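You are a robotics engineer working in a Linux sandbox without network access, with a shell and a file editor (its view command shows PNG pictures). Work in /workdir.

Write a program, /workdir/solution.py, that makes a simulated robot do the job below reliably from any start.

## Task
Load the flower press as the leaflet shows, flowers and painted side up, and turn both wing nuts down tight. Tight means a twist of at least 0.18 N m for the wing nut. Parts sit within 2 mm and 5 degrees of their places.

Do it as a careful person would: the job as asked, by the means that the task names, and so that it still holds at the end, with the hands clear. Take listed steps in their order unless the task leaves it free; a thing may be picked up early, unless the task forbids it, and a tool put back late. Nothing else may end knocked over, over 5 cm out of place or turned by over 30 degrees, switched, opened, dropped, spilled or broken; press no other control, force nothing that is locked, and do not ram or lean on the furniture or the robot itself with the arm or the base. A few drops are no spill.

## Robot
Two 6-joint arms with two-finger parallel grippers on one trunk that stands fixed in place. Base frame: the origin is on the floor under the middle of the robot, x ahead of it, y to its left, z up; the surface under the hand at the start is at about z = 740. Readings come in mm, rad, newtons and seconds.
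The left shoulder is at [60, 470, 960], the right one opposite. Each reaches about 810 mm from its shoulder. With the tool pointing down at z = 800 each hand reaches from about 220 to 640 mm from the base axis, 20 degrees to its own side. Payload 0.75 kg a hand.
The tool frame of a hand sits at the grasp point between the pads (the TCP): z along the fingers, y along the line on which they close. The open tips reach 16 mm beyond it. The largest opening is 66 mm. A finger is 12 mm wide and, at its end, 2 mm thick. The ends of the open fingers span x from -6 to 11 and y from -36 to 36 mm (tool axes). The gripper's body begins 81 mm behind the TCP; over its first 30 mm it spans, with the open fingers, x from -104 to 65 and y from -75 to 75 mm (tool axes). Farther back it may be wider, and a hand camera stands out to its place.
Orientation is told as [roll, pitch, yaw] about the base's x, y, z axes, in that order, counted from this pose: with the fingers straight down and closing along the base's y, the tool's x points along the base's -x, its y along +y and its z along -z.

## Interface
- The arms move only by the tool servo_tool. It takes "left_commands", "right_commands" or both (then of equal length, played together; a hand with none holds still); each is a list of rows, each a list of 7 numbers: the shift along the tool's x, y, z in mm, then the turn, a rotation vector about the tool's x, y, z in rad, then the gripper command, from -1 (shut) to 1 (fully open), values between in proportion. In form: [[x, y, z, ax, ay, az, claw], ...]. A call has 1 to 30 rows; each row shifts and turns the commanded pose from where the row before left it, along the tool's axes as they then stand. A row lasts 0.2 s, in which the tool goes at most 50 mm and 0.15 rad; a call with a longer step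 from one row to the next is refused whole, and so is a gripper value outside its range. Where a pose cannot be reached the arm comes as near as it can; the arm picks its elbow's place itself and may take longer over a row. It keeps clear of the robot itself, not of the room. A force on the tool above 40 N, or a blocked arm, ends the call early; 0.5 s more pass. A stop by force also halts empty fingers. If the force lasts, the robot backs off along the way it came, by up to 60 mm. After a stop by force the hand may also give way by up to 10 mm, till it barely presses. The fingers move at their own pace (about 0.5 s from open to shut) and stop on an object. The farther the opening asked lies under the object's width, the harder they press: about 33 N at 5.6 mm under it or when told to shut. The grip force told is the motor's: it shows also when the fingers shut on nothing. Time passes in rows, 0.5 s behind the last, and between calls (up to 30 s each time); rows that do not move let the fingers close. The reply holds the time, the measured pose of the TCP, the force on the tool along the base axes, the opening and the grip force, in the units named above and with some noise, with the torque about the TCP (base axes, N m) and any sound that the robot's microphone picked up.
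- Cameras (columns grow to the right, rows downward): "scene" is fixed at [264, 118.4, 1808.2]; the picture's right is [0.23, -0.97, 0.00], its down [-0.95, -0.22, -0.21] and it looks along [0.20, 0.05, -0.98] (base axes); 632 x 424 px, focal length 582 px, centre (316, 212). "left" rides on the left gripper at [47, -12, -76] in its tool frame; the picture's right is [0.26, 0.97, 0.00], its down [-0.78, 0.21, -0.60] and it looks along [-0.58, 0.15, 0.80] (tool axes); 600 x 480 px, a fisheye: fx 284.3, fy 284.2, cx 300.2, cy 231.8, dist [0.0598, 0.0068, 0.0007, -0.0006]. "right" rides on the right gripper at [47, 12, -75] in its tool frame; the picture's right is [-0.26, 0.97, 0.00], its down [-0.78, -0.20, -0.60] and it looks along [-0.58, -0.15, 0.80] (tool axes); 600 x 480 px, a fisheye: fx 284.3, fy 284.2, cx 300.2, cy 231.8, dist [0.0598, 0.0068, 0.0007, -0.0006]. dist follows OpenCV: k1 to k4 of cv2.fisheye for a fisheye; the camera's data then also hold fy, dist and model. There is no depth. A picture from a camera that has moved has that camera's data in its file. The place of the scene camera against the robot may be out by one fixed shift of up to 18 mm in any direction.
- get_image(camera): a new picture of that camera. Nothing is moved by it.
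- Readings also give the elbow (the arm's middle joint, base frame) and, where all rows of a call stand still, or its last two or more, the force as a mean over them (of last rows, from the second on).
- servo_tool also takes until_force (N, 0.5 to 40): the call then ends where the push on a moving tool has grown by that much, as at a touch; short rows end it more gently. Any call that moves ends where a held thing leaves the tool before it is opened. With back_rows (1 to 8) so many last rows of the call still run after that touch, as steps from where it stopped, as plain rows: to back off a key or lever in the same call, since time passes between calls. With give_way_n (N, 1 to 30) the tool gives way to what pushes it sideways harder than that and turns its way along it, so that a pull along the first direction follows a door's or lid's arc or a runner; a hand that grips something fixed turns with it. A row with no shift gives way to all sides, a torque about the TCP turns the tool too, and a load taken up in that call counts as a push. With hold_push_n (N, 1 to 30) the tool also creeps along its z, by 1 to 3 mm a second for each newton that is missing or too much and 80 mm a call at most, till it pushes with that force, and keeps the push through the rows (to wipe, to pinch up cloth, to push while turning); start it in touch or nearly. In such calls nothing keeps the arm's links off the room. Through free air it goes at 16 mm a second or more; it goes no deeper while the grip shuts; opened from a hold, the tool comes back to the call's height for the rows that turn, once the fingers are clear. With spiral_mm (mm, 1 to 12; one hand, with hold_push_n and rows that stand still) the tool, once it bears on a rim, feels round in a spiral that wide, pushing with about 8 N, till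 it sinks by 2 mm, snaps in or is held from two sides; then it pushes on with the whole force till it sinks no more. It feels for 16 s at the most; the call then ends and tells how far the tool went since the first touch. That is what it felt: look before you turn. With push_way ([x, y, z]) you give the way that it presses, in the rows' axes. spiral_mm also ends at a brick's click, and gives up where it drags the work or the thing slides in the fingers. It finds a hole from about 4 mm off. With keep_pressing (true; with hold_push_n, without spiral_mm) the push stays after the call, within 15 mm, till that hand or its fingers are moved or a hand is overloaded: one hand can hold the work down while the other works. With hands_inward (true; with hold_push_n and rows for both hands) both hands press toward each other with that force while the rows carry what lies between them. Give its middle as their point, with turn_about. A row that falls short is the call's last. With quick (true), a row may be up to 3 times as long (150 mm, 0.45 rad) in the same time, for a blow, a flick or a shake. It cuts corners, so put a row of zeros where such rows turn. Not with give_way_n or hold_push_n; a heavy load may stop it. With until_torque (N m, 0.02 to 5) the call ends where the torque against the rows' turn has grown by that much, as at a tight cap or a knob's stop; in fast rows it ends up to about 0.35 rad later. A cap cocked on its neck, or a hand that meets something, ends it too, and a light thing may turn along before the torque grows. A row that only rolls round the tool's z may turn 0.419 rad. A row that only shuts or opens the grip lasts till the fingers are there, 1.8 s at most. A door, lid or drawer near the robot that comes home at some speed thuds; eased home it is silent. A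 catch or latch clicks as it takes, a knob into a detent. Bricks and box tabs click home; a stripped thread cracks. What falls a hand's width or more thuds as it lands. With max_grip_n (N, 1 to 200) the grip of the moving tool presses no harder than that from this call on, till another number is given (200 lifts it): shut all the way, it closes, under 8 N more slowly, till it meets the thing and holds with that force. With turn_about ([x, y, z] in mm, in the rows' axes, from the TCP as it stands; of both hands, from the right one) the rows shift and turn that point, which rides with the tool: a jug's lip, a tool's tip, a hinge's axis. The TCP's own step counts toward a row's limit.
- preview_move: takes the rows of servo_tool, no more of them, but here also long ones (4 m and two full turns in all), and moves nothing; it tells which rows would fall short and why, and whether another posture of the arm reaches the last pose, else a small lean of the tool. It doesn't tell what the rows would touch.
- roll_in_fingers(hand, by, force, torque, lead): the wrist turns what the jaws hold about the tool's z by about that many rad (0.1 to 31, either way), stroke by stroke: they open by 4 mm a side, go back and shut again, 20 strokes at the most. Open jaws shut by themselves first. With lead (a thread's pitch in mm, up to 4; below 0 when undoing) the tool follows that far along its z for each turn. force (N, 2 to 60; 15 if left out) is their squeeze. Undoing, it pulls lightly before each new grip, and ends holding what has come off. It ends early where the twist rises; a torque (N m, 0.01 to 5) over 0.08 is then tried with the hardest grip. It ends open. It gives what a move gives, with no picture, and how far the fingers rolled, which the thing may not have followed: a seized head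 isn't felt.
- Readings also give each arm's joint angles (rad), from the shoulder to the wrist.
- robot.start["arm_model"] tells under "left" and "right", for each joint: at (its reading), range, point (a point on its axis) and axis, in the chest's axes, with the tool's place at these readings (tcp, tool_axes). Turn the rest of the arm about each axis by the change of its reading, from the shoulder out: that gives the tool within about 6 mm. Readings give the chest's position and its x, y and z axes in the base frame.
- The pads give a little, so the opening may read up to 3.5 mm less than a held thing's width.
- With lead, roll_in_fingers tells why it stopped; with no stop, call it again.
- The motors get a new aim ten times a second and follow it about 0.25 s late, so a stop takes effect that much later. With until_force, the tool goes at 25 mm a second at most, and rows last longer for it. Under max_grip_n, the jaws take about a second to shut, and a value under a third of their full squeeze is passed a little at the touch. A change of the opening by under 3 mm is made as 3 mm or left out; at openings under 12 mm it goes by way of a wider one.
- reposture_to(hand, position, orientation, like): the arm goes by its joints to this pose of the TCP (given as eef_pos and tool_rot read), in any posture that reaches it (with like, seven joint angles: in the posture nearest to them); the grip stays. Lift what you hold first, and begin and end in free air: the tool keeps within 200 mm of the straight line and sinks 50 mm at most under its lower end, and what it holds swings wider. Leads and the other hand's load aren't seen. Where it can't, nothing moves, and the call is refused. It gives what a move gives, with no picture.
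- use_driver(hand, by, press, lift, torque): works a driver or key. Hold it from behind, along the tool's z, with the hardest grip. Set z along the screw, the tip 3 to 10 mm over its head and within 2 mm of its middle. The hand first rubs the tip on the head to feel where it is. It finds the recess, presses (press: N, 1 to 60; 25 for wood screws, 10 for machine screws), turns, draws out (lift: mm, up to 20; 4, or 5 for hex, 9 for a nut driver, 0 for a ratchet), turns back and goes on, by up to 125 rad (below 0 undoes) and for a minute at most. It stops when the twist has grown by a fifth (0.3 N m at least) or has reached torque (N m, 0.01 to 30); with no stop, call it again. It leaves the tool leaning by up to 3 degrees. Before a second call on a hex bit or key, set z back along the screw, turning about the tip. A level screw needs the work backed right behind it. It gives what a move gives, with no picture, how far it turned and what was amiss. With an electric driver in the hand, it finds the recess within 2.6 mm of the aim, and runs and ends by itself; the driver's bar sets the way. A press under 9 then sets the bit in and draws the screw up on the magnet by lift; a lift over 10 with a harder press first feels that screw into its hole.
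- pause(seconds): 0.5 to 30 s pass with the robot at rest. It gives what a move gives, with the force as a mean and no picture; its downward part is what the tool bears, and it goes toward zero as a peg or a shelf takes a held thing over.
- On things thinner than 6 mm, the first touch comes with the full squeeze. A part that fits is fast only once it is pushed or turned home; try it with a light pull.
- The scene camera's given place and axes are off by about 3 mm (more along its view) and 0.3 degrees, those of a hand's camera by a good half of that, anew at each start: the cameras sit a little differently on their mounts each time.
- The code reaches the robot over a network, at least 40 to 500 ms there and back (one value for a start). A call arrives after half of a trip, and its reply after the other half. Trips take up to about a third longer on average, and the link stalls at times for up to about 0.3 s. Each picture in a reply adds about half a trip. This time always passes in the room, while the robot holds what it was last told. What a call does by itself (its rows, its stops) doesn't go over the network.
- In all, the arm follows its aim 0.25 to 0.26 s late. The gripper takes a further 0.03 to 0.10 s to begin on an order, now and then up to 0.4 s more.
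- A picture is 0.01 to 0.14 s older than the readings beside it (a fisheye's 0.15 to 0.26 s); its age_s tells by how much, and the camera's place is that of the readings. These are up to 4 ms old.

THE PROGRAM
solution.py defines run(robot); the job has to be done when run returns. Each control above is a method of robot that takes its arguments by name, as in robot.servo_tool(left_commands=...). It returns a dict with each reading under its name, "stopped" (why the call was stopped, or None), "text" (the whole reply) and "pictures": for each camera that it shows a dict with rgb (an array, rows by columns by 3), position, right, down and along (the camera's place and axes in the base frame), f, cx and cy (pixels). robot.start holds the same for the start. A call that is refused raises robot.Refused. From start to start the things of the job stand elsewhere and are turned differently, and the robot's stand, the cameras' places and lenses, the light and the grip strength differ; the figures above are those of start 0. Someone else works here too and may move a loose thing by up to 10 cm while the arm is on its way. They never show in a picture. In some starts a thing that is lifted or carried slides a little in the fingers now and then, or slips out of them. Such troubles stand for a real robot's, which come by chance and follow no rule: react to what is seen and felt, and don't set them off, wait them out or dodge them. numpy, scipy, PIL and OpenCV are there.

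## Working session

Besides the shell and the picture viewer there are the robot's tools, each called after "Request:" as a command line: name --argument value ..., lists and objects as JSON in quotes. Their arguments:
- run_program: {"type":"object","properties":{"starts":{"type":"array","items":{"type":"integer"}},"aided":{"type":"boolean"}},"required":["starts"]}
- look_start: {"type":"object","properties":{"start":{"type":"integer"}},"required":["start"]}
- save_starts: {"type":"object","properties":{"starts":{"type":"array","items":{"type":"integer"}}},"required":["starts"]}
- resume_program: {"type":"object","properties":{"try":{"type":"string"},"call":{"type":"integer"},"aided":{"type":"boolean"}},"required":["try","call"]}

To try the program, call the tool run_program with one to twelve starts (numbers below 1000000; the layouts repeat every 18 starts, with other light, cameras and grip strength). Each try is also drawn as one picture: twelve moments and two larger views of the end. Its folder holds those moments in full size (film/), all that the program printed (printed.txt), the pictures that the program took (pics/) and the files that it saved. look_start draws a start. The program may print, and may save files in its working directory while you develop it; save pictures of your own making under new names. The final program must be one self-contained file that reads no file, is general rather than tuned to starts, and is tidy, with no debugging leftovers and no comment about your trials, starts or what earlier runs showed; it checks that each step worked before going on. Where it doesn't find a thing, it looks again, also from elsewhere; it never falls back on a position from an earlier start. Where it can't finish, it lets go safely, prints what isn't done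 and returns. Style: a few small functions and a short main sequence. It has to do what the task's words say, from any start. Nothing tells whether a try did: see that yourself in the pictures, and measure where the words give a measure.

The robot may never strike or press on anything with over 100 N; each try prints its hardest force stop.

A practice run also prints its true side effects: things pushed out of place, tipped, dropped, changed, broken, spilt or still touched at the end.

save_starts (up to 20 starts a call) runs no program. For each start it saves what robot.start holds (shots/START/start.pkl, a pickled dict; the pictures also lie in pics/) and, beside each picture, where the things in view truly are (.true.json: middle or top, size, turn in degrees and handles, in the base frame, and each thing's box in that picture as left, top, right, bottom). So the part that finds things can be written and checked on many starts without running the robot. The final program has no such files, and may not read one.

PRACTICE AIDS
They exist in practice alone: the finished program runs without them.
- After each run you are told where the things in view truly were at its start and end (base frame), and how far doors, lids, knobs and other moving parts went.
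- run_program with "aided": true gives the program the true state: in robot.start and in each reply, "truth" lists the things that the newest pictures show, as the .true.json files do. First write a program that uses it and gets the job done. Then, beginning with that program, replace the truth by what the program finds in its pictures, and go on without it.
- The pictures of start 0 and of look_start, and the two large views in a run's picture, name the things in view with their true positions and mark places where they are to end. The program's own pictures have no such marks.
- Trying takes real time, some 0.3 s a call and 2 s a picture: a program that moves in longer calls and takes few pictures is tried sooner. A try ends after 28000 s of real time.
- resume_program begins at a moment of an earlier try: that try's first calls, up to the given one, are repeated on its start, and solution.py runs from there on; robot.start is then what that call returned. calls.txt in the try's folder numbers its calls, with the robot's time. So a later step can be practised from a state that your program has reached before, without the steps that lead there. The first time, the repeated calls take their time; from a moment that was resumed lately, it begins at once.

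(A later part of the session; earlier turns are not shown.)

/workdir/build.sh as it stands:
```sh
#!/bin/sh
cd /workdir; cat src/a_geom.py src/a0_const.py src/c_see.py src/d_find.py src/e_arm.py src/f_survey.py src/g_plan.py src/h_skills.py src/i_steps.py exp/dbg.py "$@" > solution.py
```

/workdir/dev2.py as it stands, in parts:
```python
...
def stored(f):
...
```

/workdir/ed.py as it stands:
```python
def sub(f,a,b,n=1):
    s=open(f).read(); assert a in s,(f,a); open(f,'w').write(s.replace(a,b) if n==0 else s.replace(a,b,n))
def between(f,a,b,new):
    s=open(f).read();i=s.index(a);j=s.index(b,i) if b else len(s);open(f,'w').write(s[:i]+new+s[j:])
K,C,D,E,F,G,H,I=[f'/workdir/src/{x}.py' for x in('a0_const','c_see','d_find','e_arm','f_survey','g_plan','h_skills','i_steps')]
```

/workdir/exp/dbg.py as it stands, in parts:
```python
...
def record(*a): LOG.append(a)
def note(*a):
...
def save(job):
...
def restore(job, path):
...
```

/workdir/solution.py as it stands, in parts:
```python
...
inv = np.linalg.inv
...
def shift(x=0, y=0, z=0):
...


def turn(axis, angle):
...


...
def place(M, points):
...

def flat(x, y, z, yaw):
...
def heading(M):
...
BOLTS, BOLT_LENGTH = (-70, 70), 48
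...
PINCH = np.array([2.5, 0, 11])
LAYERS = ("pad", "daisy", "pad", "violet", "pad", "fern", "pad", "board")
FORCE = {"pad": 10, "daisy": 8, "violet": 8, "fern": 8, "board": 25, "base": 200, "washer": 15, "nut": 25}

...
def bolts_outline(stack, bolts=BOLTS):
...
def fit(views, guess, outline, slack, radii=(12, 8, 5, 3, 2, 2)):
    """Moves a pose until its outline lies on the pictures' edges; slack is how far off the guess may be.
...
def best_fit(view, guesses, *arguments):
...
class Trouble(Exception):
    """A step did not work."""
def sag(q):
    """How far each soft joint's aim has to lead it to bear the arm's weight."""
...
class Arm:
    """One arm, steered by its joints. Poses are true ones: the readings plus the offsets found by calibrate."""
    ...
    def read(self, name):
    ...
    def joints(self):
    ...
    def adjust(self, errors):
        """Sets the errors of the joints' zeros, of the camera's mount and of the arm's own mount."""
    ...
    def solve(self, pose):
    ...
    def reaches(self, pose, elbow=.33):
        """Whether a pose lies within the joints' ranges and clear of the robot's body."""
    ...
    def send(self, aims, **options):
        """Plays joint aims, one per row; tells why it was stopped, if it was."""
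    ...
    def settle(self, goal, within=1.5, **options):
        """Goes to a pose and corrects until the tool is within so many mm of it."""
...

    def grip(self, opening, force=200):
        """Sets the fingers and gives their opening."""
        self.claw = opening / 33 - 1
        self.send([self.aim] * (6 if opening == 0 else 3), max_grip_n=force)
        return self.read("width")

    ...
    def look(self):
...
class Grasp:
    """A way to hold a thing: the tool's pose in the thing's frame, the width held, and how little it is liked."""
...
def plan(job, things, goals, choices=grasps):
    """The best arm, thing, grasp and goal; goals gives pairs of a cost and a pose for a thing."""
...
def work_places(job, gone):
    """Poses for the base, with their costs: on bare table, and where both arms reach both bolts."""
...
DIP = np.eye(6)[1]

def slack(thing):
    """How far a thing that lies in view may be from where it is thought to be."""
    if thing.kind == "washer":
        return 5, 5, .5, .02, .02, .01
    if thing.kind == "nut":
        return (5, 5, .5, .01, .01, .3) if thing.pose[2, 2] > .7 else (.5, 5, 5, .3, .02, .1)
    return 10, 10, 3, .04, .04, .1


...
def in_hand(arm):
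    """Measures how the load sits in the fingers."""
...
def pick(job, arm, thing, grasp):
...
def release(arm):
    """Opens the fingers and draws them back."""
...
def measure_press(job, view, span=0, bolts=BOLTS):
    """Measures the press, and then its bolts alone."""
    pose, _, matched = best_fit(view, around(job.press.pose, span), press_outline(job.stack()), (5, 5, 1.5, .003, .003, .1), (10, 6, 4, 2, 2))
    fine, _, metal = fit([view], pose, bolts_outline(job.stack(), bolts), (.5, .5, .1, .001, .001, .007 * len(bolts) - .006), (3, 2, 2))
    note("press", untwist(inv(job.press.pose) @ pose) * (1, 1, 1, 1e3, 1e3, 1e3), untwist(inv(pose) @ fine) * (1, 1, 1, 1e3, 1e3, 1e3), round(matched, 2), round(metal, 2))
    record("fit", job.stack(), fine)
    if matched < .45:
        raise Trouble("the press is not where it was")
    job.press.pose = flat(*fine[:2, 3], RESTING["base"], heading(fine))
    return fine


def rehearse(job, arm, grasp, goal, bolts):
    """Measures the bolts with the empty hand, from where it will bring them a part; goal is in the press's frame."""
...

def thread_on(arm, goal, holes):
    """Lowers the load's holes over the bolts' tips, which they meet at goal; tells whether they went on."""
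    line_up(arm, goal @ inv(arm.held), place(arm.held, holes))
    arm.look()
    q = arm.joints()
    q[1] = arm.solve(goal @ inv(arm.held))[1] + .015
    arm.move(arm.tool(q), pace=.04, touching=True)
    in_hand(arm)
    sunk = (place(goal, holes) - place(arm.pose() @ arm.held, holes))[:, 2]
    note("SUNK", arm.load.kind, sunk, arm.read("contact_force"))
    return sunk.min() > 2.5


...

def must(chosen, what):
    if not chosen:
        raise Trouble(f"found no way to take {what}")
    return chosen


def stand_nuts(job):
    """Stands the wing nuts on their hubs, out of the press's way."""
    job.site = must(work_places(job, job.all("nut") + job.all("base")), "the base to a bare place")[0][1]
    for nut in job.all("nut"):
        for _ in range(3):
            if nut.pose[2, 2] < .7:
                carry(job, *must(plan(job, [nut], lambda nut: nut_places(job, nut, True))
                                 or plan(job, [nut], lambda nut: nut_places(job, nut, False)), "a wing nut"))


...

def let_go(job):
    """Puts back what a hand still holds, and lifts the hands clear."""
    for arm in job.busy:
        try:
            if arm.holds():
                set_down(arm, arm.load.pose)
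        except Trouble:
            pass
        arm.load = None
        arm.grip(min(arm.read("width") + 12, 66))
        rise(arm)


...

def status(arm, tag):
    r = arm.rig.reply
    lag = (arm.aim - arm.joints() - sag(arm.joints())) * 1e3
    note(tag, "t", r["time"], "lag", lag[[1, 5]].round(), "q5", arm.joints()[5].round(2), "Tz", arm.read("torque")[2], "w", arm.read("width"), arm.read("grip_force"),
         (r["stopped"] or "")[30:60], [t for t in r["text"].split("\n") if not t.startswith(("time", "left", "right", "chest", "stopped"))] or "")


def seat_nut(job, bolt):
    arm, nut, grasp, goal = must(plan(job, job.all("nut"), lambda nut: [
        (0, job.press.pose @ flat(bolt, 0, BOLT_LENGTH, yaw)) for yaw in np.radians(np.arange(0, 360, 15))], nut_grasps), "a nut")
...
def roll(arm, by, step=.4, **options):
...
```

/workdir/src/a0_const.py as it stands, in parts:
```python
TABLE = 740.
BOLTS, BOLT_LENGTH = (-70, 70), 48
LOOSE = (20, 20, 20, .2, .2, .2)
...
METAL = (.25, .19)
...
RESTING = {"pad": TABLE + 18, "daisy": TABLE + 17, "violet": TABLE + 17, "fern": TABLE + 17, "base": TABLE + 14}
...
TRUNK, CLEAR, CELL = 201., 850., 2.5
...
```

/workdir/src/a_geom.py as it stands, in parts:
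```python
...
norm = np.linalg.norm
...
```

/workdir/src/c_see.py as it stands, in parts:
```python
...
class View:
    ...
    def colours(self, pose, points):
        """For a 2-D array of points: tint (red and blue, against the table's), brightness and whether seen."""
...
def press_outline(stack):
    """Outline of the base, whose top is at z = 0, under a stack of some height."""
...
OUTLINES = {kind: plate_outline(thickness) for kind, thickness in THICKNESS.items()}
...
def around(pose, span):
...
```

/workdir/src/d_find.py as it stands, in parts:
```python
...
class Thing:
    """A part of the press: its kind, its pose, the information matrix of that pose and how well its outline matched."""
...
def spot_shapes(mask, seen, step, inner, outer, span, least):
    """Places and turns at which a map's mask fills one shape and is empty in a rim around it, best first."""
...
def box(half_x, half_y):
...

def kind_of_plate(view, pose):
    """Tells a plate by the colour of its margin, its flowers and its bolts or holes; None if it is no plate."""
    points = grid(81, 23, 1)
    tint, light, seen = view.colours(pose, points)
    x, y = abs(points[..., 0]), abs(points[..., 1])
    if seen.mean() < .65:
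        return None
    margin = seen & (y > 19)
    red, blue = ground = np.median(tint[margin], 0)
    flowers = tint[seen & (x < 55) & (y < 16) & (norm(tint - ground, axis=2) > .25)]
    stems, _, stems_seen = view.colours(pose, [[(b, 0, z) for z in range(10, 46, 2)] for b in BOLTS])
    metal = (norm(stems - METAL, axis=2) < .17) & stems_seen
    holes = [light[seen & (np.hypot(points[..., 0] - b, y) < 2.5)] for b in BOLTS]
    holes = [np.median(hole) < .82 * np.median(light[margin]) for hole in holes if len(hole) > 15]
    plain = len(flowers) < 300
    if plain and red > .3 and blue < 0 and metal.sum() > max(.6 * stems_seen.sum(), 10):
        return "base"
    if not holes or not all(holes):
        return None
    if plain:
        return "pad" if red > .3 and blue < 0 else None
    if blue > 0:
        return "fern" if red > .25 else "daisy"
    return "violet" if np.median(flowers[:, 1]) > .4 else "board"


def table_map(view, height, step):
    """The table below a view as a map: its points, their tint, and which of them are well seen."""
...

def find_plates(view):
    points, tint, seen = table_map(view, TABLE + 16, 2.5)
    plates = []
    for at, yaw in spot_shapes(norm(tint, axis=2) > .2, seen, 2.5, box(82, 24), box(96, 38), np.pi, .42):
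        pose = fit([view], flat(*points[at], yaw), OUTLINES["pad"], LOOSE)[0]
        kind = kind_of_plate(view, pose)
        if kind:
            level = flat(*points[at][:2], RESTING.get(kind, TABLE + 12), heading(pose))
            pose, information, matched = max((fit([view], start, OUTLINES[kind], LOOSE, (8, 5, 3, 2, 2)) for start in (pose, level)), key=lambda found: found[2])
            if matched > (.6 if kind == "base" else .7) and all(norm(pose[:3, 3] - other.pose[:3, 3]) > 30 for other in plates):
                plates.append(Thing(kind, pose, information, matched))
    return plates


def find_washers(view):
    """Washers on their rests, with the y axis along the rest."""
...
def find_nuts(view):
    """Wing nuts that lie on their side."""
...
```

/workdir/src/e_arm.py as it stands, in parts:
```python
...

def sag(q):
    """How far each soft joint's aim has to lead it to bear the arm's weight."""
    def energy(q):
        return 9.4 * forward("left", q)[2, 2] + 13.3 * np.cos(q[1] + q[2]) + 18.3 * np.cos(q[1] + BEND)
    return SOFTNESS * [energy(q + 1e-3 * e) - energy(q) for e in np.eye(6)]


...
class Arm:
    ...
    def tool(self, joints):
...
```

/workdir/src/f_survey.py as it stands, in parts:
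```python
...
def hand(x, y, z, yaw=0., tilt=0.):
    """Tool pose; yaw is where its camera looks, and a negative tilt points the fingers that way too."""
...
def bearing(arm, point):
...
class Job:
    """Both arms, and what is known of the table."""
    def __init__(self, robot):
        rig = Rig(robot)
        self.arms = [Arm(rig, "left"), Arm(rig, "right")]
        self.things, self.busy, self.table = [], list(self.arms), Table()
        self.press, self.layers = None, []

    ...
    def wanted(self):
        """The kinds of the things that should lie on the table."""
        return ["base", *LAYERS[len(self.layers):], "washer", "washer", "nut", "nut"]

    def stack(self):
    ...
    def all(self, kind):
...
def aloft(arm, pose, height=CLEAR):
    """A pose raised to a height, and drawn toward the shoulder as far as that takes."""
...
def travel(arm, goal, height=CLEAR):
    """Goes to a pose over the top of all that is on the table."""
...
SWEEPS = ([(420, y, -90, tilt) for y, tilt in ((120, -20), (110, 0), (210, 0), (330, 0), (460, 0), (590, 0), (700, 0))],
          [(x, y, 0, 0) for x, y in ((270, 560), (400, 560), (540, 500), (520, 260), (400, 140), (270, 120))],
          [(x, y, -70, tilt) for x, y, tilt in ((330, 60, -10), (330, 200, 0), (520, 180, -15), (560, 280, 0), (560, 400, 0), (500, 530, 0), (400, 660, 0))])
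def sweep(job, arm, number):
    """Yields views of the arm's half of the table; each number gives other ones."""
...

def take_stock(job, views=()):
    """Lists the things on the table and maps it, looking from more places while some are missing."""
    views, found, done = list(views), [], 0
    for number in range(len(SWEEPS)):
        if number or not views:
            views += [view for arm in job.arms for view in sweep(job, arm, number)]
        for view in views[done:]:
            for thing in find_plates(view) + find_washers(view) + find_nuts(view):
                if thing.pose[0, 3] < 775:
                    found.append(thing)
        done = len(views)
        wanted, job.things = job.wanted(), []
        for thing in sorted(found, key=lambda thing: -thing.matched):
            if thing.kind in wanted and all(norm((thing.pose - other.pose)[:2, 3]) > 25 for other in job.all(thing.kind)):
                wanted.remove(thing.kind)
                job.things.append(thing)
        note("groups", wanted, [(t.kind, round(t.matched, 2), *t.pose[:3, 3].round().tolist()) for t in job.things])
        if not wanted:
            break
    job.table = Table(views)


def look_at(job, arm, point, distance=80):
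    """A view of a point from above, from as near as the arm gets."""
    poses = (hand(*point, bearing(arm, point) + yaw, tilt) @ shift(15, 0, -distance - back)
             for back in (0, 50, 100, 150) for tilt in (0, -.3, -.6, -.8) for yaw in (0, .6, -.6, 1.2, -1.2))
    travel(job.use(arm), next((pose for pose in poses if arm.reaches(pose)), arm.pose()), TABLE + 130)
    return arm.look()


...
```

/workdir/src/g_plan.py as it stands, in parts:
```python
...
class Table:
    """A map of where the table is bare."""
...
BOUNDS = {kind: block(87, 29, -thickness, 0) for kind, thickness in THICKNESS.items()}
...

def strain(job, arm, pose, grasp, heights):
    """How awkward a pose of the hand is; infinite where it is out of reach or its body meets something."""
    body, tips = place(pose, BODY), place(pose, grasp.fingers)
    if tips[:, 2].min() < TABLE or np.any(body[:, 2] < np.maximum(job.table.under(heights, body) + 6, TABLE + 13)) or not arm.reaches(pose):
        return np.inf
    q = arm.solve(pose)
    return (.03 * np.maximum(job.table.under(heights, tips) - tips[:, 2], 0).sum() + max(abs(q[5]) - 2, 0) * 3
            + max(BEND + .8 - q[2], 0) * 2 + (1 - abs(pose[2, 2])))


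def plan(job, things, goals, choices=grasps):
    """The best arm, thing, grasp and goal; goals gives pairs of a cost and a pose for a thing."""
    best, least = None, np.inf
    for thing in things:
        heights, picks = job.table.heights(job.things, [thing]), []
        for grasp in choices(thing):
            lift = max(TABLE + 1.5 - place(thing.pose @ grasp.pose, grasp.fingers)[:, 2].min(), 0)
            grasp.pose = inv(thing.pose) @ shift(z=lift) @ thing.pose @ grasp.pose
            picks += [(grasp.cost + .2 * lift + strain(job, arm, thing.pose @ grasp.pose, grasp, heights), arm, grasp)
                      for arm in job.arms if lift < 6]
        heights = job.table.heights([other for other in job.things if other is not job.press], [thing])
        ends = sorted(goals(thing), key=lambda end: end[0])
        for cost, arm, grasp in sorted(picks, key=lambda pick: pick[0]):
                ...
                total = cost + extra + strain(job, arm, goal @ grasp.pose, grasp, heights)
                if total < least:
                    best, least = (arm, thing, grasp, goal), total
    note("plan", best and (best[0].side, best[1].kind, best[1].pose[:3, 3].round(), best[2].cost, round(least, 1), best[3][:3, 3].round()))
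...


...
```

```bash
cd /workdir
python - <<'E'
from ed import *
sub(E,'''    def grip(self, opening''','''    def roll(self, aim, end, step, **options):
        """Rolls the last joint alone to an angle, in steps of that size, while the others keep to an aim."""
        angles = np.linspace(self.aim[5], end, int(abs(end - self.aim[5]) / step) + 2)
        return self.send([np.r_[aim[:5], angle] for angle in angles], **options)

    def grip(self, opening''')
sub(H,'''    fine, _, metal = fit([view], pose, bolts_outline(job.stack(), bolts), (.5, .5, .1, .001, .001, .007 * len(bolts) - .006), (3, 2, 2))
''','''    fine, metal = pose, 0
    if bolts:
        fine, _, metal = fit([view], pose, bolts_outline(job.stack(), bolts), (.5, .5, .1, .001, .001, .007 * len(bolts) - .006), (3, 2, 2))
''')
open(H,'a').write('''

def nut_on_bolt(job, arm, bolt, span=0):
    """Measures a wing nut that sits on its bolt."""
    view = arm.look()
    seat = measure_press(job, view, span, ()) @ shift(bolt, 0, job.stack() + 1)
    guesses = [seat @ flat(0, 0, z, yaw) for z in (1, 5) for yaw in np.arange(0, np.pi, .26)]
    pose, _, matched = best_fit(view, guesses, nut_outline, (.8, .8, 2, .01, .01, .2), (4, 3, 2))
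    note("nut", (inv(seat) @ pose)[:3, 3].round(1), "in tool", (inv(arm.pose()) @ pose)[:3, 3].round(1), round(heading(pose), 2), round(matched, 2), truth(arm))
    record("fit", "nut", pose)
    if matched < .35:
        raise Trouble("the wing nut is not on its bolt")
    return pose, (inv(seat) @ pose)[2, 3]


def steady(job, arm, bolt):
    """Holds the board by the end that is away from a bolt, leaning away from it."""
    end = np.sign(bolt)
    measure_press(job, look_at(job, arm, place(job.press.pose, (-30 * end, 0, job.stack()))), 6, ())
    holds = (job.press.pose @ Grasp((-72 * end, 0, job.stack() - 3), 54, 0, 90 - 90 * end, -tilt).pose for tilt in (45, 50, 40))
    goal = must(next((pose for pose in holds if arm.reaches(pose)), None), "the board")
    arm.grip(66)
    travel(arm, goal @ shift(z=-25))
    if arm.settle(goal, 1.5, straight=True, pace=.4) or abs(arm.grip(0, FORCE["board"]) - 54) > 3:
        raise Trouble("the fingers missed the board")
    arm.send([arm.aim + .015 * DIP] * 2)


def stroke(arm):
    """Pushes the wings round with the fingers' edges; tells whether the twist rose to that of a tight nut."""
    arm.grip(20)
    aim, careful, tight = arm.aim + .008 * DIP, 0, False
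    while not tight and arm.aim[5] < (2.5 if careful > 0 else 2.1):
        stopped = arm.roll(aim, arm.aim[5] + .03 if careful > 0 else min(arm.aim[5] + 1.1, 2.2), .04, until_torque=.2)
        torque = arm.read("torque")[2]
        if stopped or torque > .25 or careful > 0: status(arm, "roll")
        careful = 8 if stopped or torque > .3 else careful - 1
        tight = torque > TIGHT
    arm.roll(aim, arm.joints()[5] - .3, .1)
    arm.grip(48)
    arm.roll(aim - .008 * DIP, -1.7, .4)
    return tight
''')
sub(K,'FORCE = {','TIGHT = .5\nFORCE = {')
between(I,'def must(','def stand_nuts','')
sub(H,'def slack(thing):','''def must(chosen, what):
    if chosen is None:
        raise Trouble(f"found no way to take {what}")
    return chosen


def slack(thing):''')
sub(I,'''must(work_places(job, job.all("nut") + job.all("base")), "the base to a bare place")[0][1]''','''must(next(iter(work_places(job, job.all("nut") + job.all("base"))), None), "the base to a bare place")[1]''')
sub(I,'def let_go(job):','''def start_nut(job, bolt):
    """Sets a wing nut on a bolt and turns it on, held by its wings' tips and pressed down."""
    holds = [Grasp((PINCH[0] * side, 0, 12), 34, 0, 90 + 90 * side) for side in (1, -1)]
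    arm, nut, grasp, goal = must(plan(job, job.all("nut"), lambda nut: [
        (0, job.press.pose @ flat(bolt, 0, BOLT_LENGTH, yaw)) for yaw in np.radians(np.arange(0, 360, 30))], lambda nut: holds), "a wing nut")
    goal = goal @ turn("z", arm.solve(goal @ grasp.pose)[5] + 2.4)
    goal = rehearse(job, arm, grasp, inv(job.press.pose) @ goal, [bolt])
    pick(job, arm, nut, grasp)
    travel(arm, shift(z=12) @ goal @ inv(arm.held))
    in_hand(arm)
    if not thread_on(arm, goal, [(0, 0, 0)], 1):
        raise Trouble("the wing nut did not go onto its bolt")
    q = arm.joints()
    arm.roll(q + sag(q) + .025 * DIP, 2.5, .1)
    status(arm, "started")
    arm.send([arm.joints() + sag(arm.joints())] * 2)
    release(arm)
    job.things.remove(nut)
    nut_on_bolt(job, arm, bolt, 4)


def tighten(job, bolt):
    """Turns a wing nut down with the hand on its side, while the other hand keeps the press from turning along."""
    arm, other = job.arms[::1 if job.press.pose[1, 0] * bolt > 0 else -1]
    steady(job, other, bolt)
    job.busy = [arm, other]
    seat = place(job.press.pose, (bolt, 0, job.stack() + 2))
    arm.grip(48)
    travel(arm, hand(*seat + (0, 0, 50), bearing(arm, seat) + 1.7))
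    nut, height = nut_on_bolt(job, arm, bolt, 6)
    for _ in range(20):
        across = (hand(*nut[:2, 3], seat[2] + 20 + max(height - 3, 0), heading(nut) + quarter) for quarter in (-np.pi / 2, np.pi / 2))
        if arm.settle(min(across, key=lambda pose: abs(arm.solve(pose)[5] + 1.1)), 1.5, straight=True, pace=.6):
            raise Trouble("the hand was stopped on its way to the wing nut")
        tight = stroke(arm)
        nut, height = nut_on_bolt(job, arm, bolt)
        if tight:
            break
    let_go(job)
    if not tight or height > 2:
        raise Trouble("the wing nut did not come down tight")


def let_go(job):''')
sub(H,'def thread_on(arm, goal, holes):','def thread_on(arm, goal, holes, least=2.5):')
sub(H,'return sunk.min() > 2.5','return sunk.min() > least')
open('/workdir/exp/dbg.py','a').write('''def status(arm, tag):
    r = arm.rig.reply
    lag = (arm.aim - arm.joints() - sag(arm.joints())) * 1e3
    note("  ", tag, "t", r["time"], "lag", lag[[1, 5]].round(), "q5", arm.joints()[5].round(2), "Tz", arm.read("torque")[2], "w", arm.read("width"), arm.read("grip_force"),
         (r["stopped"] or "")[:70], [t for t in r["text"].split("\\n") if not t.startswith(("time", "left", "right", "chest", "stopped"))] or "")
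def truth(arm):
    return [(t["centre"], t["yaw"]) for t in arm.rig.reply.get("truth", []) if "nut" in t["name"] and t["centre"][2] > 780 or "base" in t["name"]]
''')
E
cat > exp/e19.py <<'E'


def body(robot):
    job = Job(robot)
    restore(job, "/workdir/runs/019_start8/state_153.pkl")
    holder, arm = job.arms
    arm.aim, arm.claw = arm.joints() + sag(arm.joints()), 48 / 33 - 1
    job.press.pose = flat(272, -1.5, 754, np.radians(85) + np.pi * (job.press.pose[1, 0] < 0))
    bolt = 70 if job.press.pose[1, 0] < 0 else -70
    job.things.remove(min(job.all("nut"), key=lambda n: n.pose[1, 3]))
    note([t.pose[:3, 3] for t in job.all("nut")])
    tighten(job, bolt)
    save(job)
    start_nut(job, -bolt)
    save(job)
    tighten(job, -bolt)
    save(job)
    tighten(job, bolt)
E
python - <<'E'
import pickle
s=pickle.load(open('/workdir/runs/019_start8/state_153.pkl','rb'))
print([(k,p[:3,3].round()) for k,p in s['things']])
E
grep -n "hand(" src/f_survey.py | head -3; ./build.sh exp/e19.py; python -c "
import solution as s,numpy as np
a=s.Arm.__new__(s.Arm);a.side='right';a.adjust(0*s.ERRORS)
p=np.array([266,-70,843.]);print(a.solve(s.hand(*p,s.bearing(a,p)+1.7)))"
```

```text
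[('base', array([269.,   1., 754.])), ('nut', array([ 293., -180.,  740.])), ('nut', array([338., 209., 740.]))]
5:def hand(x, y, z, yaw=0., tilt=0.):
28:                other.move(hand(330, 470 * other.sign, 980))
74:        travel(arm, hand(x, y * arm.sign, 1020, np.radians(yaw) * arm.sign, np.radians(tilt)))
[ 1.1   0.49  1.63  0.    1.03 -1.7 ]
```

Request:
resume_program --try "019_start8" --call 634 --aided true

```text
start 8: the program ran to its end; ended at 2014 s after 294 calls; force stops 0; side effects: press lid is still touched; picture: runs/025_start8/film.png
truly, at the start (base frame, mm): press base middle [551.0, -50.0, 771.0], turned -19.0 degrees; cardboard pad middle [539.0, 163.0, 756.0], turned -17.0 degrees; daisy blotter middle [506.0, -292.0, 755.0], turned -14.0 degrees; cardboard pad middle [488.0, -375.0, 756.0], turned -15.0 degrees; violet blotter middle [621.0, 405.0, 755.0], turned -17.0 degrees; cardboard pad middle [566.0, 244.0, 756.0], turned -18.0 degrees; fern blotter middle [524.0, -209.0, 755.0], turned -13.0 degrees; cardboard pad middle [594.0, 324.0, 756.0], turned -20.0 degrees; painted board middle [557.0, -536.0, 746.0], turned -90.0 degrees; washer middle [370.0, 47.0, 755.0], turned -114.0 degrees; washer middle [396.0, -44.0, 755.0], turned -99.0 degrees; wing nut middle [352.0, 212.0, 747.0], turned 122.0 degrees; wing nut middle [299.0, 102.0, 747.0], turned 69.0 degrees; drying rest middle [497.0, -333.0, 747.0], turned -102.0 degrees; washer rest middle [379.0, 67.0, 747.0], turned -114.0 degrees; washer rest middle [393.0, -65.0, 747.0], turned -99.0 degrees
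truly, at the end (base frame, mm): press base middle [275.0, 2.0, 771.0], turned 80.0 degrees; cardboard pad middle [275.0, 2.0, 776.0], turned -100.0 degrees; daisy blotter middle [275.0, 2.0, 759.0], turned 80.0 degrees; cardboard pad middle [276.0, 2.0, 770.0], turned 80.0 degrees; violet blotter middle [276.0, 2.0, 766.0], turned -100.0 degrees; cardboard pad middle [275.0, 3.0, 763.0], turned -100.0 degrees; fern blotter middle [276.0, 2.0, 773.0], turned 80.0 degrees; cardboard pad middle [275.0, 3.0, 756.0], turned -100.0 degrees; painted board middle [275.0, 1.0, 784.0], turned 81.0 degrees; washer middle [288.0, 71.0, 791.0], turned 169.0 degrees; washer middle [264.0, -67.0, 791.0], turned -14.0 degrees; wing nut middle [288.0, 71.0, 801.0], turned -53.0 degrees; wing nut middle [263.0, -67.0, 801.0], turned 61.0 degrees; washer rest middle [379.0, 67.0, 747.0], turned -114.0 degrees; washer rest middle [393.0, -65.0, 747.0], turned -99.0 degrees; drying rest middle [497.0, -333.0, 747.0], turned -103.0 degrees
EXCEPTION, see notes
```

```bash
cd /workdir && cat runs/025_start8/notes.txt | grep -v '^press\|^stopped' | cut -c1-190 | head -120
```

```text
[array([338.07, 209.32, 739.98])]
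nut [0.5 0.7 0.6] in tool [-1.3 -1.2 52.5] -0.42 0.78 [([275.0, -2.0, 771.0], 84.0), ([268.0, -72.0, 803.0], 66.0)]
nut [0.5 0.1 0.9] in tool [ 0.7  0.7 18.5] 1.26 0.58 [([275.0, -2.0, 771.0], 84.0), ([268.0, -72.0, 802.0], -21.0)]
nut [0.2 0.3 1.9] in tool [-0.8  0.2 19. ] 1.27 0.54 [([274.0, -2.0, 771.0], 84.0), ([267.0, -72.0, 802.0], 160.0)]
nut [0.3 0.3 1.9] in tool [-0.4 -0.4 19.4] 1.27 0.54 [([274.0, -2.0, 771.0], 84.0), ([267.0, -72.0, 801.0], -19.0)]
nut [0.4 0.2 1.5] in tool [-1.4 -0.1 20.6] 1.3 0.48 [([274.0, -2.0, 771.0], 84.0), ([266.0, -72.0, 801.0], 163.0)]
   roll t 1353.1 lag [23.  0.] q5 0.83 Tz -0.03 w 20.3 1.7 stopped in row 15 (right hand): the torque grew by the amount asked; t 
   roll t 1354.1 lag [13. 30.] q5 0.83 Tz 0.41 w 20.2 2.0  
   roll t 1355.1 lag [13. 57.] q5 0.83 Tz 0.75 w 20.3 1.4  
nut [0.2 0.1 1. ] in tool [-3.3  1.  24.8] -0.38 0.68 [([274.0, -1.0, 771.0], 83.0), ([266.0, -71.0, 801.0], 65.0)]
plan ('left', 'nut', array([338., 209., 740.]), 0, np.float64(0.0), array([273.,  70., 802.]))
refit nut [-0.42 -2.34 -0.08 -0.11  2.86 -7.22] 0.65
refit nut [-0.26  0.1  -0.06  1.2   2.84  3.29] 0.7
at grasp [-0.5  -0.32 -0.57 -0.64 -1.26  1.96]
in hand nut [-0.23  0.07 -0.01 -0.96 -3.13  4.26] 0.64 32.7 [ 0.22  0.4  23.56]
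in hand nut [ 0.11  0.09 -0.    2.96 -4.09  1.32] 0.71 32.7 [ 0.24  0.42 23.55]
lined up 3 [-0.01 -0.22] [5.23]
in hand nut [ 0.01 -0.01 -0.    3.75  2.39  1.31] 0.67 32.7 [ 0.3   0.32 23.55]
SUNK nut [3.15] [-2.3, 3.1, -0.6]
   started t 1449.5 lag [24. -0.] q5 2.5 Tz 0.05 w 32.7 22.6  
nut [-0.8 -0.5  2.6] in tool [-0.2  1.9 75.9] -0.38 0.82 [([273.0, -1.0, 771.0], 83.0), ([282.0, 69.0, 807.0], 68.0), ([265.0, -70.0, 801.0], 65.0)]
nut [-0.6  0.5  6.8] in tool [-0.6 -2.6 41.8] -0.4 0.57 [([274.0, 0.0, 771.0], 83.0), ([282.0, 69.0, 807.0], 68.0), ([265.0, -70.0, 801.0], 65.0)]
nut [-0.5  0.5  6.4] in tool [-0.3  0.2 18.1] -0.86 0.59 [([274.0, 0.0, 771.0], 83.0), ([283.0, 70.0, 806.0], -142.0), ([265.0, -69.0, 801.0], 65.0)]
nut [-0.4  0.5  6.3] in tool [ 0.4 -0.2 17.7] -0.82 0.58 [([275.0, 0.0, 771.0], 83.0), ([284.0, 70.0, 806.0], 39.0), ([266.0, -69.0, 801.0], 64.0)]
nut [-0.2  0.6  6.3] in tool [ 0.3  0.1 17.6] -0.82 0.61 [([275.0, 0.0, 771.0], 82.0), ([284.0, 70.0, 805.0], -141.0), ([266.0, -69.0, 801.0], 64.0)]
nut [-0.2  0.7  5.9] in tool [ 0.6 -0.1 17.8] -0.82 0.6 [([275.0, 0.0, 771.0], 82.0), ([284.0, 70.0, 805.0], 39.0), ([266.0, -69.0, 801.0], 64.0)]
nut [-0.1  0.5  5.7] in tool [ 0.9  0.2 18.1] -0.82 0.61 [([275.0, 0.0, 771.0], 82.0), ([284.0, 70.0, 804.0], -142.0), ([266.0, -69.0, 801.0], 64.0)]
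nut [0.  0.5 5.5] in tool [ 0.3  0.2 18. ] -0.88 0.63 [([275.0, 0.0, 771.0], 82.0), ([284.0, 70.0, 804.0], 39.0), ([266.0, -69.0, 801.0], 64.0)]
nut [0.  0.5 4.9] in tool [ 0.4 -0.1 18.1] -0.86 0.66 [([275.0, 0.0, 771.0], 82.0), ([284.0, 70.0, 803.0], -141.0), ([266.0, -69.0, 801.0], 64.0)]
nut [0.  0.4 4.5] in tool [-0.1  0.1 17.9] -0.87 0.62 [([275.0, 0.0, 771.0], 82.0), ([285.0, 70.0, 803.0], 39.0), ([266.0, -69.0, 801.0], 64.0)]
nut [-0.1  0.5  4. ] in tool [-0.3  0.  17.8] -0.82 0.56 [([275.0, 0.0, 771.0], 82.0), ([285.0, 70.0, 802.0], -141.0), ([266.0, -69.0, 801.0], 64.0)]
nut [0.1 0.4 3.8] in tool [ 0.5  0.2 17.4] -0.82 0.62 [([275.0, 0.0, 771.0], 82.0), ([285.0, 70.0, 802.0], 39.0), ([266.0, -69.0, 801.0], 64.0)]
nut [-0.2  0.3  2.4] in tool [ 0.1  0.5 18.9] -0.76 0.5 [([276.0, 0.0, 771.0], 82.0), ([285.0, 70.0, 801.0], -138.0), ([266.0, -69.0, 801.0], 64.0)]
nut [-0.4  0.5  2.3] in tool [-0.2 -0.2 18.5] -0.77 0.49 [([275.0, 0.0, 771.0], 82.0), ([285.0, 69.0, 801.0], 43.0), ([266.0, -69.0, 801.0], 64.0)]
   roll t 1927.9 lag [24.  0.] q5 0.75 Tz 0.21 w 21.0 8.9 stopped in row 13 (left hand): the torque grew by the amount asked; th 
   roll t 1928.9 lag [ 7. 15.] q5 0.77 Tz 0.4 w 21.1 9.3  
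   roll t 1929.9 lag [ 8. 33.] q5 0.78 Tz 0.64 w 21.4 10.2  
nut [-0.8  1.   1.5] in tool [-1.5  0.6 20.5] 0.71 0.74 [([276.0, 0.0, 771.0], 82.0), ([286.0, 70.0, 801.0], -53.0), ([266.0, -69.0, 801.0], 64.0)]
nut [-0.6  0.5  4.8] in tool [-1.7  0.2 50.3] -0.49 0.6 [([276.0, 0.0, 771.0], 82.0), ([286.0, 70.0, 800.0], -51.0), ([266.0, -69.0, 801.0], 64.0)]
   roll t 2008.1 lag [ 6. 82.] q5 1.02 Tz 1.27 w 24.6 15.1  
Traceback (most recent call last):
  File "solution.py", line 1192, in run
    try: body(robot)
         ~~~~^^^^^^^
  File "solution.py", line 1219, in body
    tighten(job, bolt)
    ~~~~~~~^^^^^^^^^^^
  File "solution.py", line 1139, in tighten
    nut, height = nut_on_bolt(job, arm, bolt)
                  ~~~~~~~~~~~^^^^^^^^^^^^^^^^
  File "solution.py", line 1004, in nut_on_bolt
    seat = measure_press(job, view, span, ()) @ shift(bolt, 0, job.stack() + 1)
           ~~~~~~~~~~~~~^^^^^^^^^^^^^^^^^^^^^
  File "solution.py", line 947, in measure_press
    raise Trouble("the press is not where it was")
<run_path>.Trouble: the press is not where it was
```

```bash
cd /workdir
cat a29.py a48.py; cat a22.py | head -40; cat dev.py | head -40; python - <<'E'
import pickle
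s=pickle.load(open('/workdir/shots/8/start.pkl','rb'))
for j in s['arm_model']['left']['joints'] if 'joints' in s['arm_model']['left'] else s['arm_model']['left']: print(j)
E
```

```text
# offline plan check on true layouts
import time,sys
exec(open('/workdir/solution.py').read())
from tab import truth
from dev import NAMES
note=lambda *a:None
class FakeArm(Arm):
    def __init__(s,side): s.side=side;s.adjust(np.zeros(12))
def layout(s):
    job=Job.__new__(Job);job.arms=[FakeArm('left'),FakeArm('right')];job.table=Table();job.table.bare[:]=True;job.press=None;job.layers=[];job.things=[]
    for t in truth(s):
        k=NAMES.get(t['name']);x,y,_=t['centre'];yaw=np.radians(t['yaw']);top=t['foot_top_z'][1]
        def paint(M,hx,hy): 
            m=job.table.bare.astype(np.uint8);cv2.fillConvexPoly(m,np.round(job.table.cells(place(M,np.c_[box(hx,hy),[0]*4]))).astype(np.int32),0);job.table.bare=m>0
        if t['name']=='washer rest': paint(flat(x,y,0,yaw),39,20)
        elif t['name']=='drying rest':
            for o in(-45,45): paint(flat(x,y,0,yaw)@shift(y=o),t['size'][0]/2,5)
        elif k=='nut': job.things.append(Thing(k,flat(x,y,747,yaw+np.pi/2*int(sys.argv[1]))@shift(x=-9)@turn('y',np.pi/2)))
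        elif k=='washer': job.things.append(Thing(k,flat(x,y,756,yaw-np.pi/2)))
        else: job.things.append(Thing(k,flat(x,y,752 if k in('base','board') else top,yaw)))
    return job
def desc(c):
    a,t,g,goal=c;M=t.pose@g.pose;N=goal@g.pose
    return f'{t.kind}:{a.side[0]}{np.degrees(np.arccos(-M[2,2])):.0f}/{np.degrees(np.arccos(-N[2,2])):.0f}'
if __name__=='__main__':
  for s in range(18):
    job=layout(s);t0=time.time();out=[]
    job.site=work_places(job,job.all('nut')+job.all('base'))[0][1]
    for nut in job.all('nut'):
        for _ in range(3):
            if nut.pose[2,2]<.7:
                c=plan(job,[nut],lambda n:nut_places(job,n,True)) or plan(job,[nut],lambda n:nut_places(job,n,False))
                if not c: out.append('NUT FAIL');break
                out.append(desc(c)+str(c[3][:2,3].round().astype(int)));nut.pose=c[3]
    c=plan(job,job.all('base'),lambda b:[(k,p@turn('z',f)) for k,p in work_places(job,[b]) for f in(0,np.pi)])
    if not c: print(s,*out,'BASE FAIL');continue
    out.append(desc(c)+str(c[3][:2,3].round().astype(int)));job.press=c[1];job.press.pose=c[3]
    for kind in LAYERS:
        top=job.stack()+THICKNESS[kind]+5
        c=plan(job,job.all(kind),lambda p:[(0,job.press.pose@flat(0,0,top,f)) for f in(0,np.pi)])
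        if not c: out.append(kind+' FAIL');continue
        if not desc(c).endswith('0/0') or desc(c)[-4].isdigit(): out.append(desc(c)+f'@{abs(c[2].pose[0,3]):.0f}')
        job.things.remove(c[1]);job.layers.append(kind)
    for b in BOLTS:
        c=plan(job,job.all('washer'),lambda w:[(0,job.press.pose@flat(b,0,44,y)) for y in np.radians(np.arange(0,360,15))])
        if not c: out.append('washer FAIL');continue
        out.append(desc(c));job.things.remove(c[1])
    print(s,*out,f'{time.time()-t0:.0f}s',flush=True)
from dev2 import *
for (run,s),V in stored(sys.argv[1]):
    T=truth(s);R={}
    for v in V:
        for t in find_nuts(v)+find_washers(v):
            c=t.pose[:3,3]+(9*t.pose[:3,2] if t.kind=='nut' else 0)
            near=[i for i,x in enumerate(T) if NAMES.get(x['name'])==t.kind and norm(c[:2]-x['centre'][:2])<20]
            w=''
            if t.kind=='nut':
                ti,li,_=v.colours(t.pose, [[(0, y, z) for y in (-13, -11, 11, 13) for z in (8, 10, 12, 14)]]);w=np.median(ti[0],0)
                w=f'({w[0]:.2f},{w[1]:.2f})'
            R.setdefault((t.kind,near[0] if near else f'FALSE{(c[:2]//50*50).tolist()}'),[]).append(f'{t.matched:.2f}{w}')
    print(run,s)
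    for k,x in R.items(): print('  ',k,' '.join(x[:7]),len(x))
from dev import *
def pics2(run,s):
    for e in pickle.load(open(f'/workdir/runs/{run}_start{s}/log.pkl','rb')):
        if e[0]=='pic':
            v=View(e[3],e[1],e[4],e[5]);v.pose=e[6];v.mount=e[7];v.raw=e[3]['rgb'];yield v
if __name__=='__main__':
    V=list(pics2('010',0));print(len(V))
    spot=flat(255.54,8.74,751.07,-1.5626)
    sheet([draw(v,[('',spot,base_outline)]) for v in V[32:44]],4,.7)
import pickle,glob,time,sys
for f in('a_geom','a0_const','c_see','d_find'): exec(open(f'/workdir/src/{f}.py').read())
from tab import truth
np.set_printoptions(precision=2,suppress=True,linewidth=200)
NAMES={'cardboard pad':'pad','daisy blotter':'daisy','violet blotter':'violet','fern blotter':'fern','painted board':'board','press base':'base','washer':'washer','wing nut':'nut'}
def pics(run,s):
    for e in pickle.load(open(f'/workdir/runs/{run}_start{s}/log.pkl','rb')):
        if e[0]=='pic':
            v=View(e[3],e[1],e[4],66);v.pose=forward(e[1],e[4])@MOUNT[e[1]];v.tag,v.raw=e[2],e[3]['rgb'];yield v
def draw(v,items,sc=1):
    im=v.raw.copy();im[v.clear<1]=im[v.clear<1]//2+np.array([60,0,60],np.uint8)
    im=cv2.resize(im,None,fx=sc,fy=sc,interpolation=cv2.INTER_CUBIC)
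    for name,pose,ol in items:
        uv=v.pixels(pose,ol((inv(pose)@v.pose)[:3,3])[:,:3])
        for u in uv:
            if np.all(abs(u)<3000): cv2.circle(im,tuple(np.round(((u+.5)*sc-.5)*16).astype(int)),10,(255,0,0),-1,cv2.LINE_AA,4)
        if name: cv2.putText(im,name,tuple((uv.mean(0)*sc).astype(int)),0,.5,(255,255,0),2)
    return im
def sheet(ims,cols,sc=1,f='/workdir/pics/m.png'):
    ims=[cv2.resize(i,None,fx=sc,fy=sc,interpolation=cv2.INTER_AREA) for i in ims]
    while len(ims)%cols: ims.append(ims[0]*0)
    cv2.imwrite(f,np.vstack([np.hstack(ims[i:i+cols]) for i in range(0,len(ims),cols)])[...,::-1])
at
range
point
axis
slides
tcp
tool_axes
```

```bash
cd /workdir && python - <<'E'
from ed import *
sub(D,'''def kind_of_plate(view, pose):''','''def has_bolts(view, pose, stack=0):
    tint, _, seen = view.colours(pose, [[(bolt, 0, z) for z in np.linspace(max(stack + 3, 10), 45, 18)] for bolt in BOLTS])
    return np.sum((norm(tint - METAL, axis=2) < .17) & seen) > max(.6 * seen.sum(), 10)


def kind_of_plate(view, pose):''')
sub(D,'''    stems, _, stems_seen = view.colours(pose, [[(b, 0, z) for z in range(10, 46, 2)] for b in BOLTS])
    metal = (norm(stems - METAL, axis=2) < .17) & stems_seen
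''','')
sub(D,'metal.sum() > max(.6 * stems_seen.sum(), 10)','has_bolts(view, pose)')
sub(D,'''def find_plates(view):
    points, tint, seen = table_map(view, TABLE + 16, 2.5)
    plates = []
    for at, yaw in spot_shapes(norm(tint, axis=2) > .2, seen, 2.5, box(82, 24), box(96, 38), np.pi, .42):
        pose = fit([view], flat(*points[at], yaw), OUTLINES["pad"], LOOSE)[0]
''','''def plate_shapes(view, height):
    points, tint, seen = table_map(view, height, 2.5)
    return [(*points[at][:2], yaw) for at, yaw in spot_shapes(norm(tint, axis=2) > .2, seen, 2.5, box(82, 24), box(96, 38), np.pi, .42)]


def find_press(view, stack):
    """The base, standing level with a stack of some height on it."""
    found = []
    for x, y, yaw in plate_shapes(view, RESTING["base"] + stack / 2):
        guesses = around(flat(x, y, RESTING["base"], yaw), 7)
        pose, information, matched = best_fit(view, guesses, press_outline(stack), (15, 15, 1, .003, .003, .2), (10, 6, 3, 2))
        if matched > .5 and has_bolts(view, pose, stack):
            found.append(Thing("base", flat(*pose[:2, 3], RESTING["base"], heading(pose)), information, matched))
    return found


def find_plates(view):
    plates = []
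    for x, y, yaw in plate_shapes(view, TABLE + 16):
        pose = fit([view], flat(x, y, TABLE + 16, yaw), OUTLINES["pad"], LOOSE)[0]
''')
sub(D,'flat(*points[at][:2], RESTING.get','flat(x, y, RESTING.get')
E
cat > a53.py <<'E'
from dev2 import *
for (run,s),V in stored(sys.argv[1]):
    T=[t for t in truth(s) if t['name']=='press base'][0];out=[];t0=time.time()
    for v in V:
        for t in find_press(v,0):
            d=t.pose[:2,3]-T['centre'][:2]
            out.append(f"{t.matched:.2f}:{d[0]:.0f},{d[1]:.0f},{(np.degrees(heading(t.pose))-T['yaw']+90)%180-90:.0f}")
    print(run,s,f'{time.time()-t0:.0f}s',*sorted(out)[::-1][:9],flush=True)
E
(python a53.py surv1.pkl > o1 2>&1 &) ; python a53.py surv2.pkl > o2 2>&1; sleep 5; cat o1 o2
```

```text
009 0 18s 0.78:3,-1,-0 0.77:2,-1,-1 0.76:1,-3,-0 0.65:4,-2,-1
009 3 22s 0.85:4,2,1 0.81:5,2,0 0.77:5,2,0 0.76:5,2,1 0.56:6,-12,0 0.55:7,3,1
009 5 24s 0.85:-6,-0,0 0.76:-7,0,0 0.75:-6,-0,0 0.74:-6,1,0 0.68:-6,0,0 0.60:-7,0,-1
009 6 23s 0.84:4,-3,-0 0.75:4,-3,-0 0.73:3,-2,2 0.58:3,-84,-87
015 1 23s 0.77:-1,8,1 0.74:-1,8,1 0.70:-5,4,1 0.51:-3,6,1
009 9 24s 0.85:0,-3,0 0.79:1,-3,0 0.78:1,-3,0 0.77:1,-4,1 0.77:-0,-3,0 0.73:1,-3,0
009 12 25s 0.79:6,10,1 0.73:6,11,1
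009 13 20s 0.79:-2,6,1 0.76:-1,7,0 0.59:7,4,8 0.56:119,-187,9
009 15 20s 0.82:-2,-4,-1 0.81:-0,-4,-0 0.78:-1,-4,-0 0.67:1,-5,-0 0.57:2,-5,-0 0.54:155,-197,65 0.52:162,-199,65
015 13 28s 0.78:-5,5,1 0.75:-5,3,-1 0.70:-6,4,-1 0.70:-5,4,-0 0.60:-12,12,-0 0.55:-216,-75,37
```

```bash
cd /workdir && python - <<'E'
from ed import *
sub(D,'if matched > .5 and has_bolts','if matched > .6 and has_bolts')
# stock with the press
between(F,'def take_stock(','def look_at','''def take_stock(job, views=()):
    """Lists the things on the table and maps it, looking from more places while some are missing."""
    views, found, done = list(views), [], 0
    for number in range(len(SWEEPS)):
        if number or not views:
            views += [view for arm in job.arms for view in sweep(job, arm, number)]
        for view in views[done:]:
            plates = [plate for plate in find_plates(view) if plate.kind != "base"]
            found += [thing for thing in find_press(view, job.stack()) + plates + find_washers(view) + find_nuts(view) if thing.pose[0, 3] < 775]
        done = len(views)
        wanted, job.things = job.wanted(), []
        for thing in sorted(found, key=lambda thing: (thing.kind != "base", -thing.matched)):
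            if thing.kind in wanted and all(norm((thing.pose - other.pose)[:2, 3]) > 25 for other in job.all(thing.kind) + job.all("base")):
                wanted.remove(thing.kind)
                job.things.append(thing)
        note("groups", wanted, [(t.kind, round(t.matched, 2), *t.pose[:3, 3].round().tolist()) for t in job.things])
        if not wanted:
            break
    job.table = Table(views)


''')
sub(F,'self.press, self.layers = None, []','self.site, self.layers, self.washers, self.strokes = None, [], [], {}')
sub(F,'''"washer", "washer", "nut", "nut"]
''','''*["washer"] * (2 - len(self.washers)), *["nut"] * (2 - len(self.strokes))]

    @property
    def press(self):
        return must(next(iter(self.all("base")), None), "the base")
''')
between(H,'def must(','def slack','')
sub(E,'def sag(q):','''def must(chosen, what):
    if chosen is None:
        raise Trouble(f"found no way to take {what}")
    return chosen


def sag(q):''')
# planning
sub(G,'def plan(job','''def swings_clear(arm, thing, grasp, goal):
    """Whether a load stays off the robot's body and above the things on the table on its way to a goal."""
    start, end = (arm.solve(aloft(arm, pose @ grasp.pose)) for pose in (thing.pose, goal))
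    way = np.vstack([place(arm.tool(q) @ inv(grasp.pose), BOUNDS[thing.kind]) for q in np.linspace(start, end, 9)])
    return way[:, 0].min() > TRUNK and way[:, 2].min() > TABLE + 64


def plan(job''')
sub(G,'''        heights = job.table.heights([other for other in job.things if other is not job.press], [thing])
''','''        if not onto_table:
            heights = job.table.heights([other for other in job.things if other is not job.press], [thing])
''')
sub(G,'''        if not onto_table:
            heights = job.table.heights([other for other in job.things if other is not job.press], [thing])
''','')
sub(G,'''                if total < least:
''','''                if total < least and swings_clear(arm, thing, grasp, goal):
''')
sub(G,'''def strain(job, arm, pose, grasp, heights):''','''def strain(job, arm, pose, grasp, heights):''')
E
grep -n "heights" src/g_plan.py
```

```text
19:    def heights(self, things, gone=()):
21:        heights = np.where(self.bare, TABLE, TABLE + 19).astype(np.float32)
25:            cv2.fillConvexPoly(heights, outline, TABLE if thing in gone else corners[:, 2].max())
26:        return heights
28:    def under(self, heights, points):
29:        return sample(heights, self.cells(points)[None])[0]
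73:def strain(job, arm, pose, grasp, heights):
76:    if tips[:, 2].min() < TABLE or np.any(body[:, 2] < np.maximum(job.table.under(heights, body) + 6, TABLE + 13)) or not arm.reaches(pose):
79:    return (.03 * np.maximum(job.table.under(heights, tips) - tips[:, 2], 0).sum() + max(abs(q[5]) - 2, 0) * 3
94:        heights, picks = job.table.heights(job.things, [thing]), []
98:            picks += [(grasp.cost + .2 * lift + strain(job, arm, thing.pose @ grasp.pose, grasp, heights), arm, grasp)
105:                total = cost + extra + strain(job, arm, goal @ grasp.pose, grasp, heights)
114:    bare = job.table.heights([*job.things, *more], gone) <= TABLE
```

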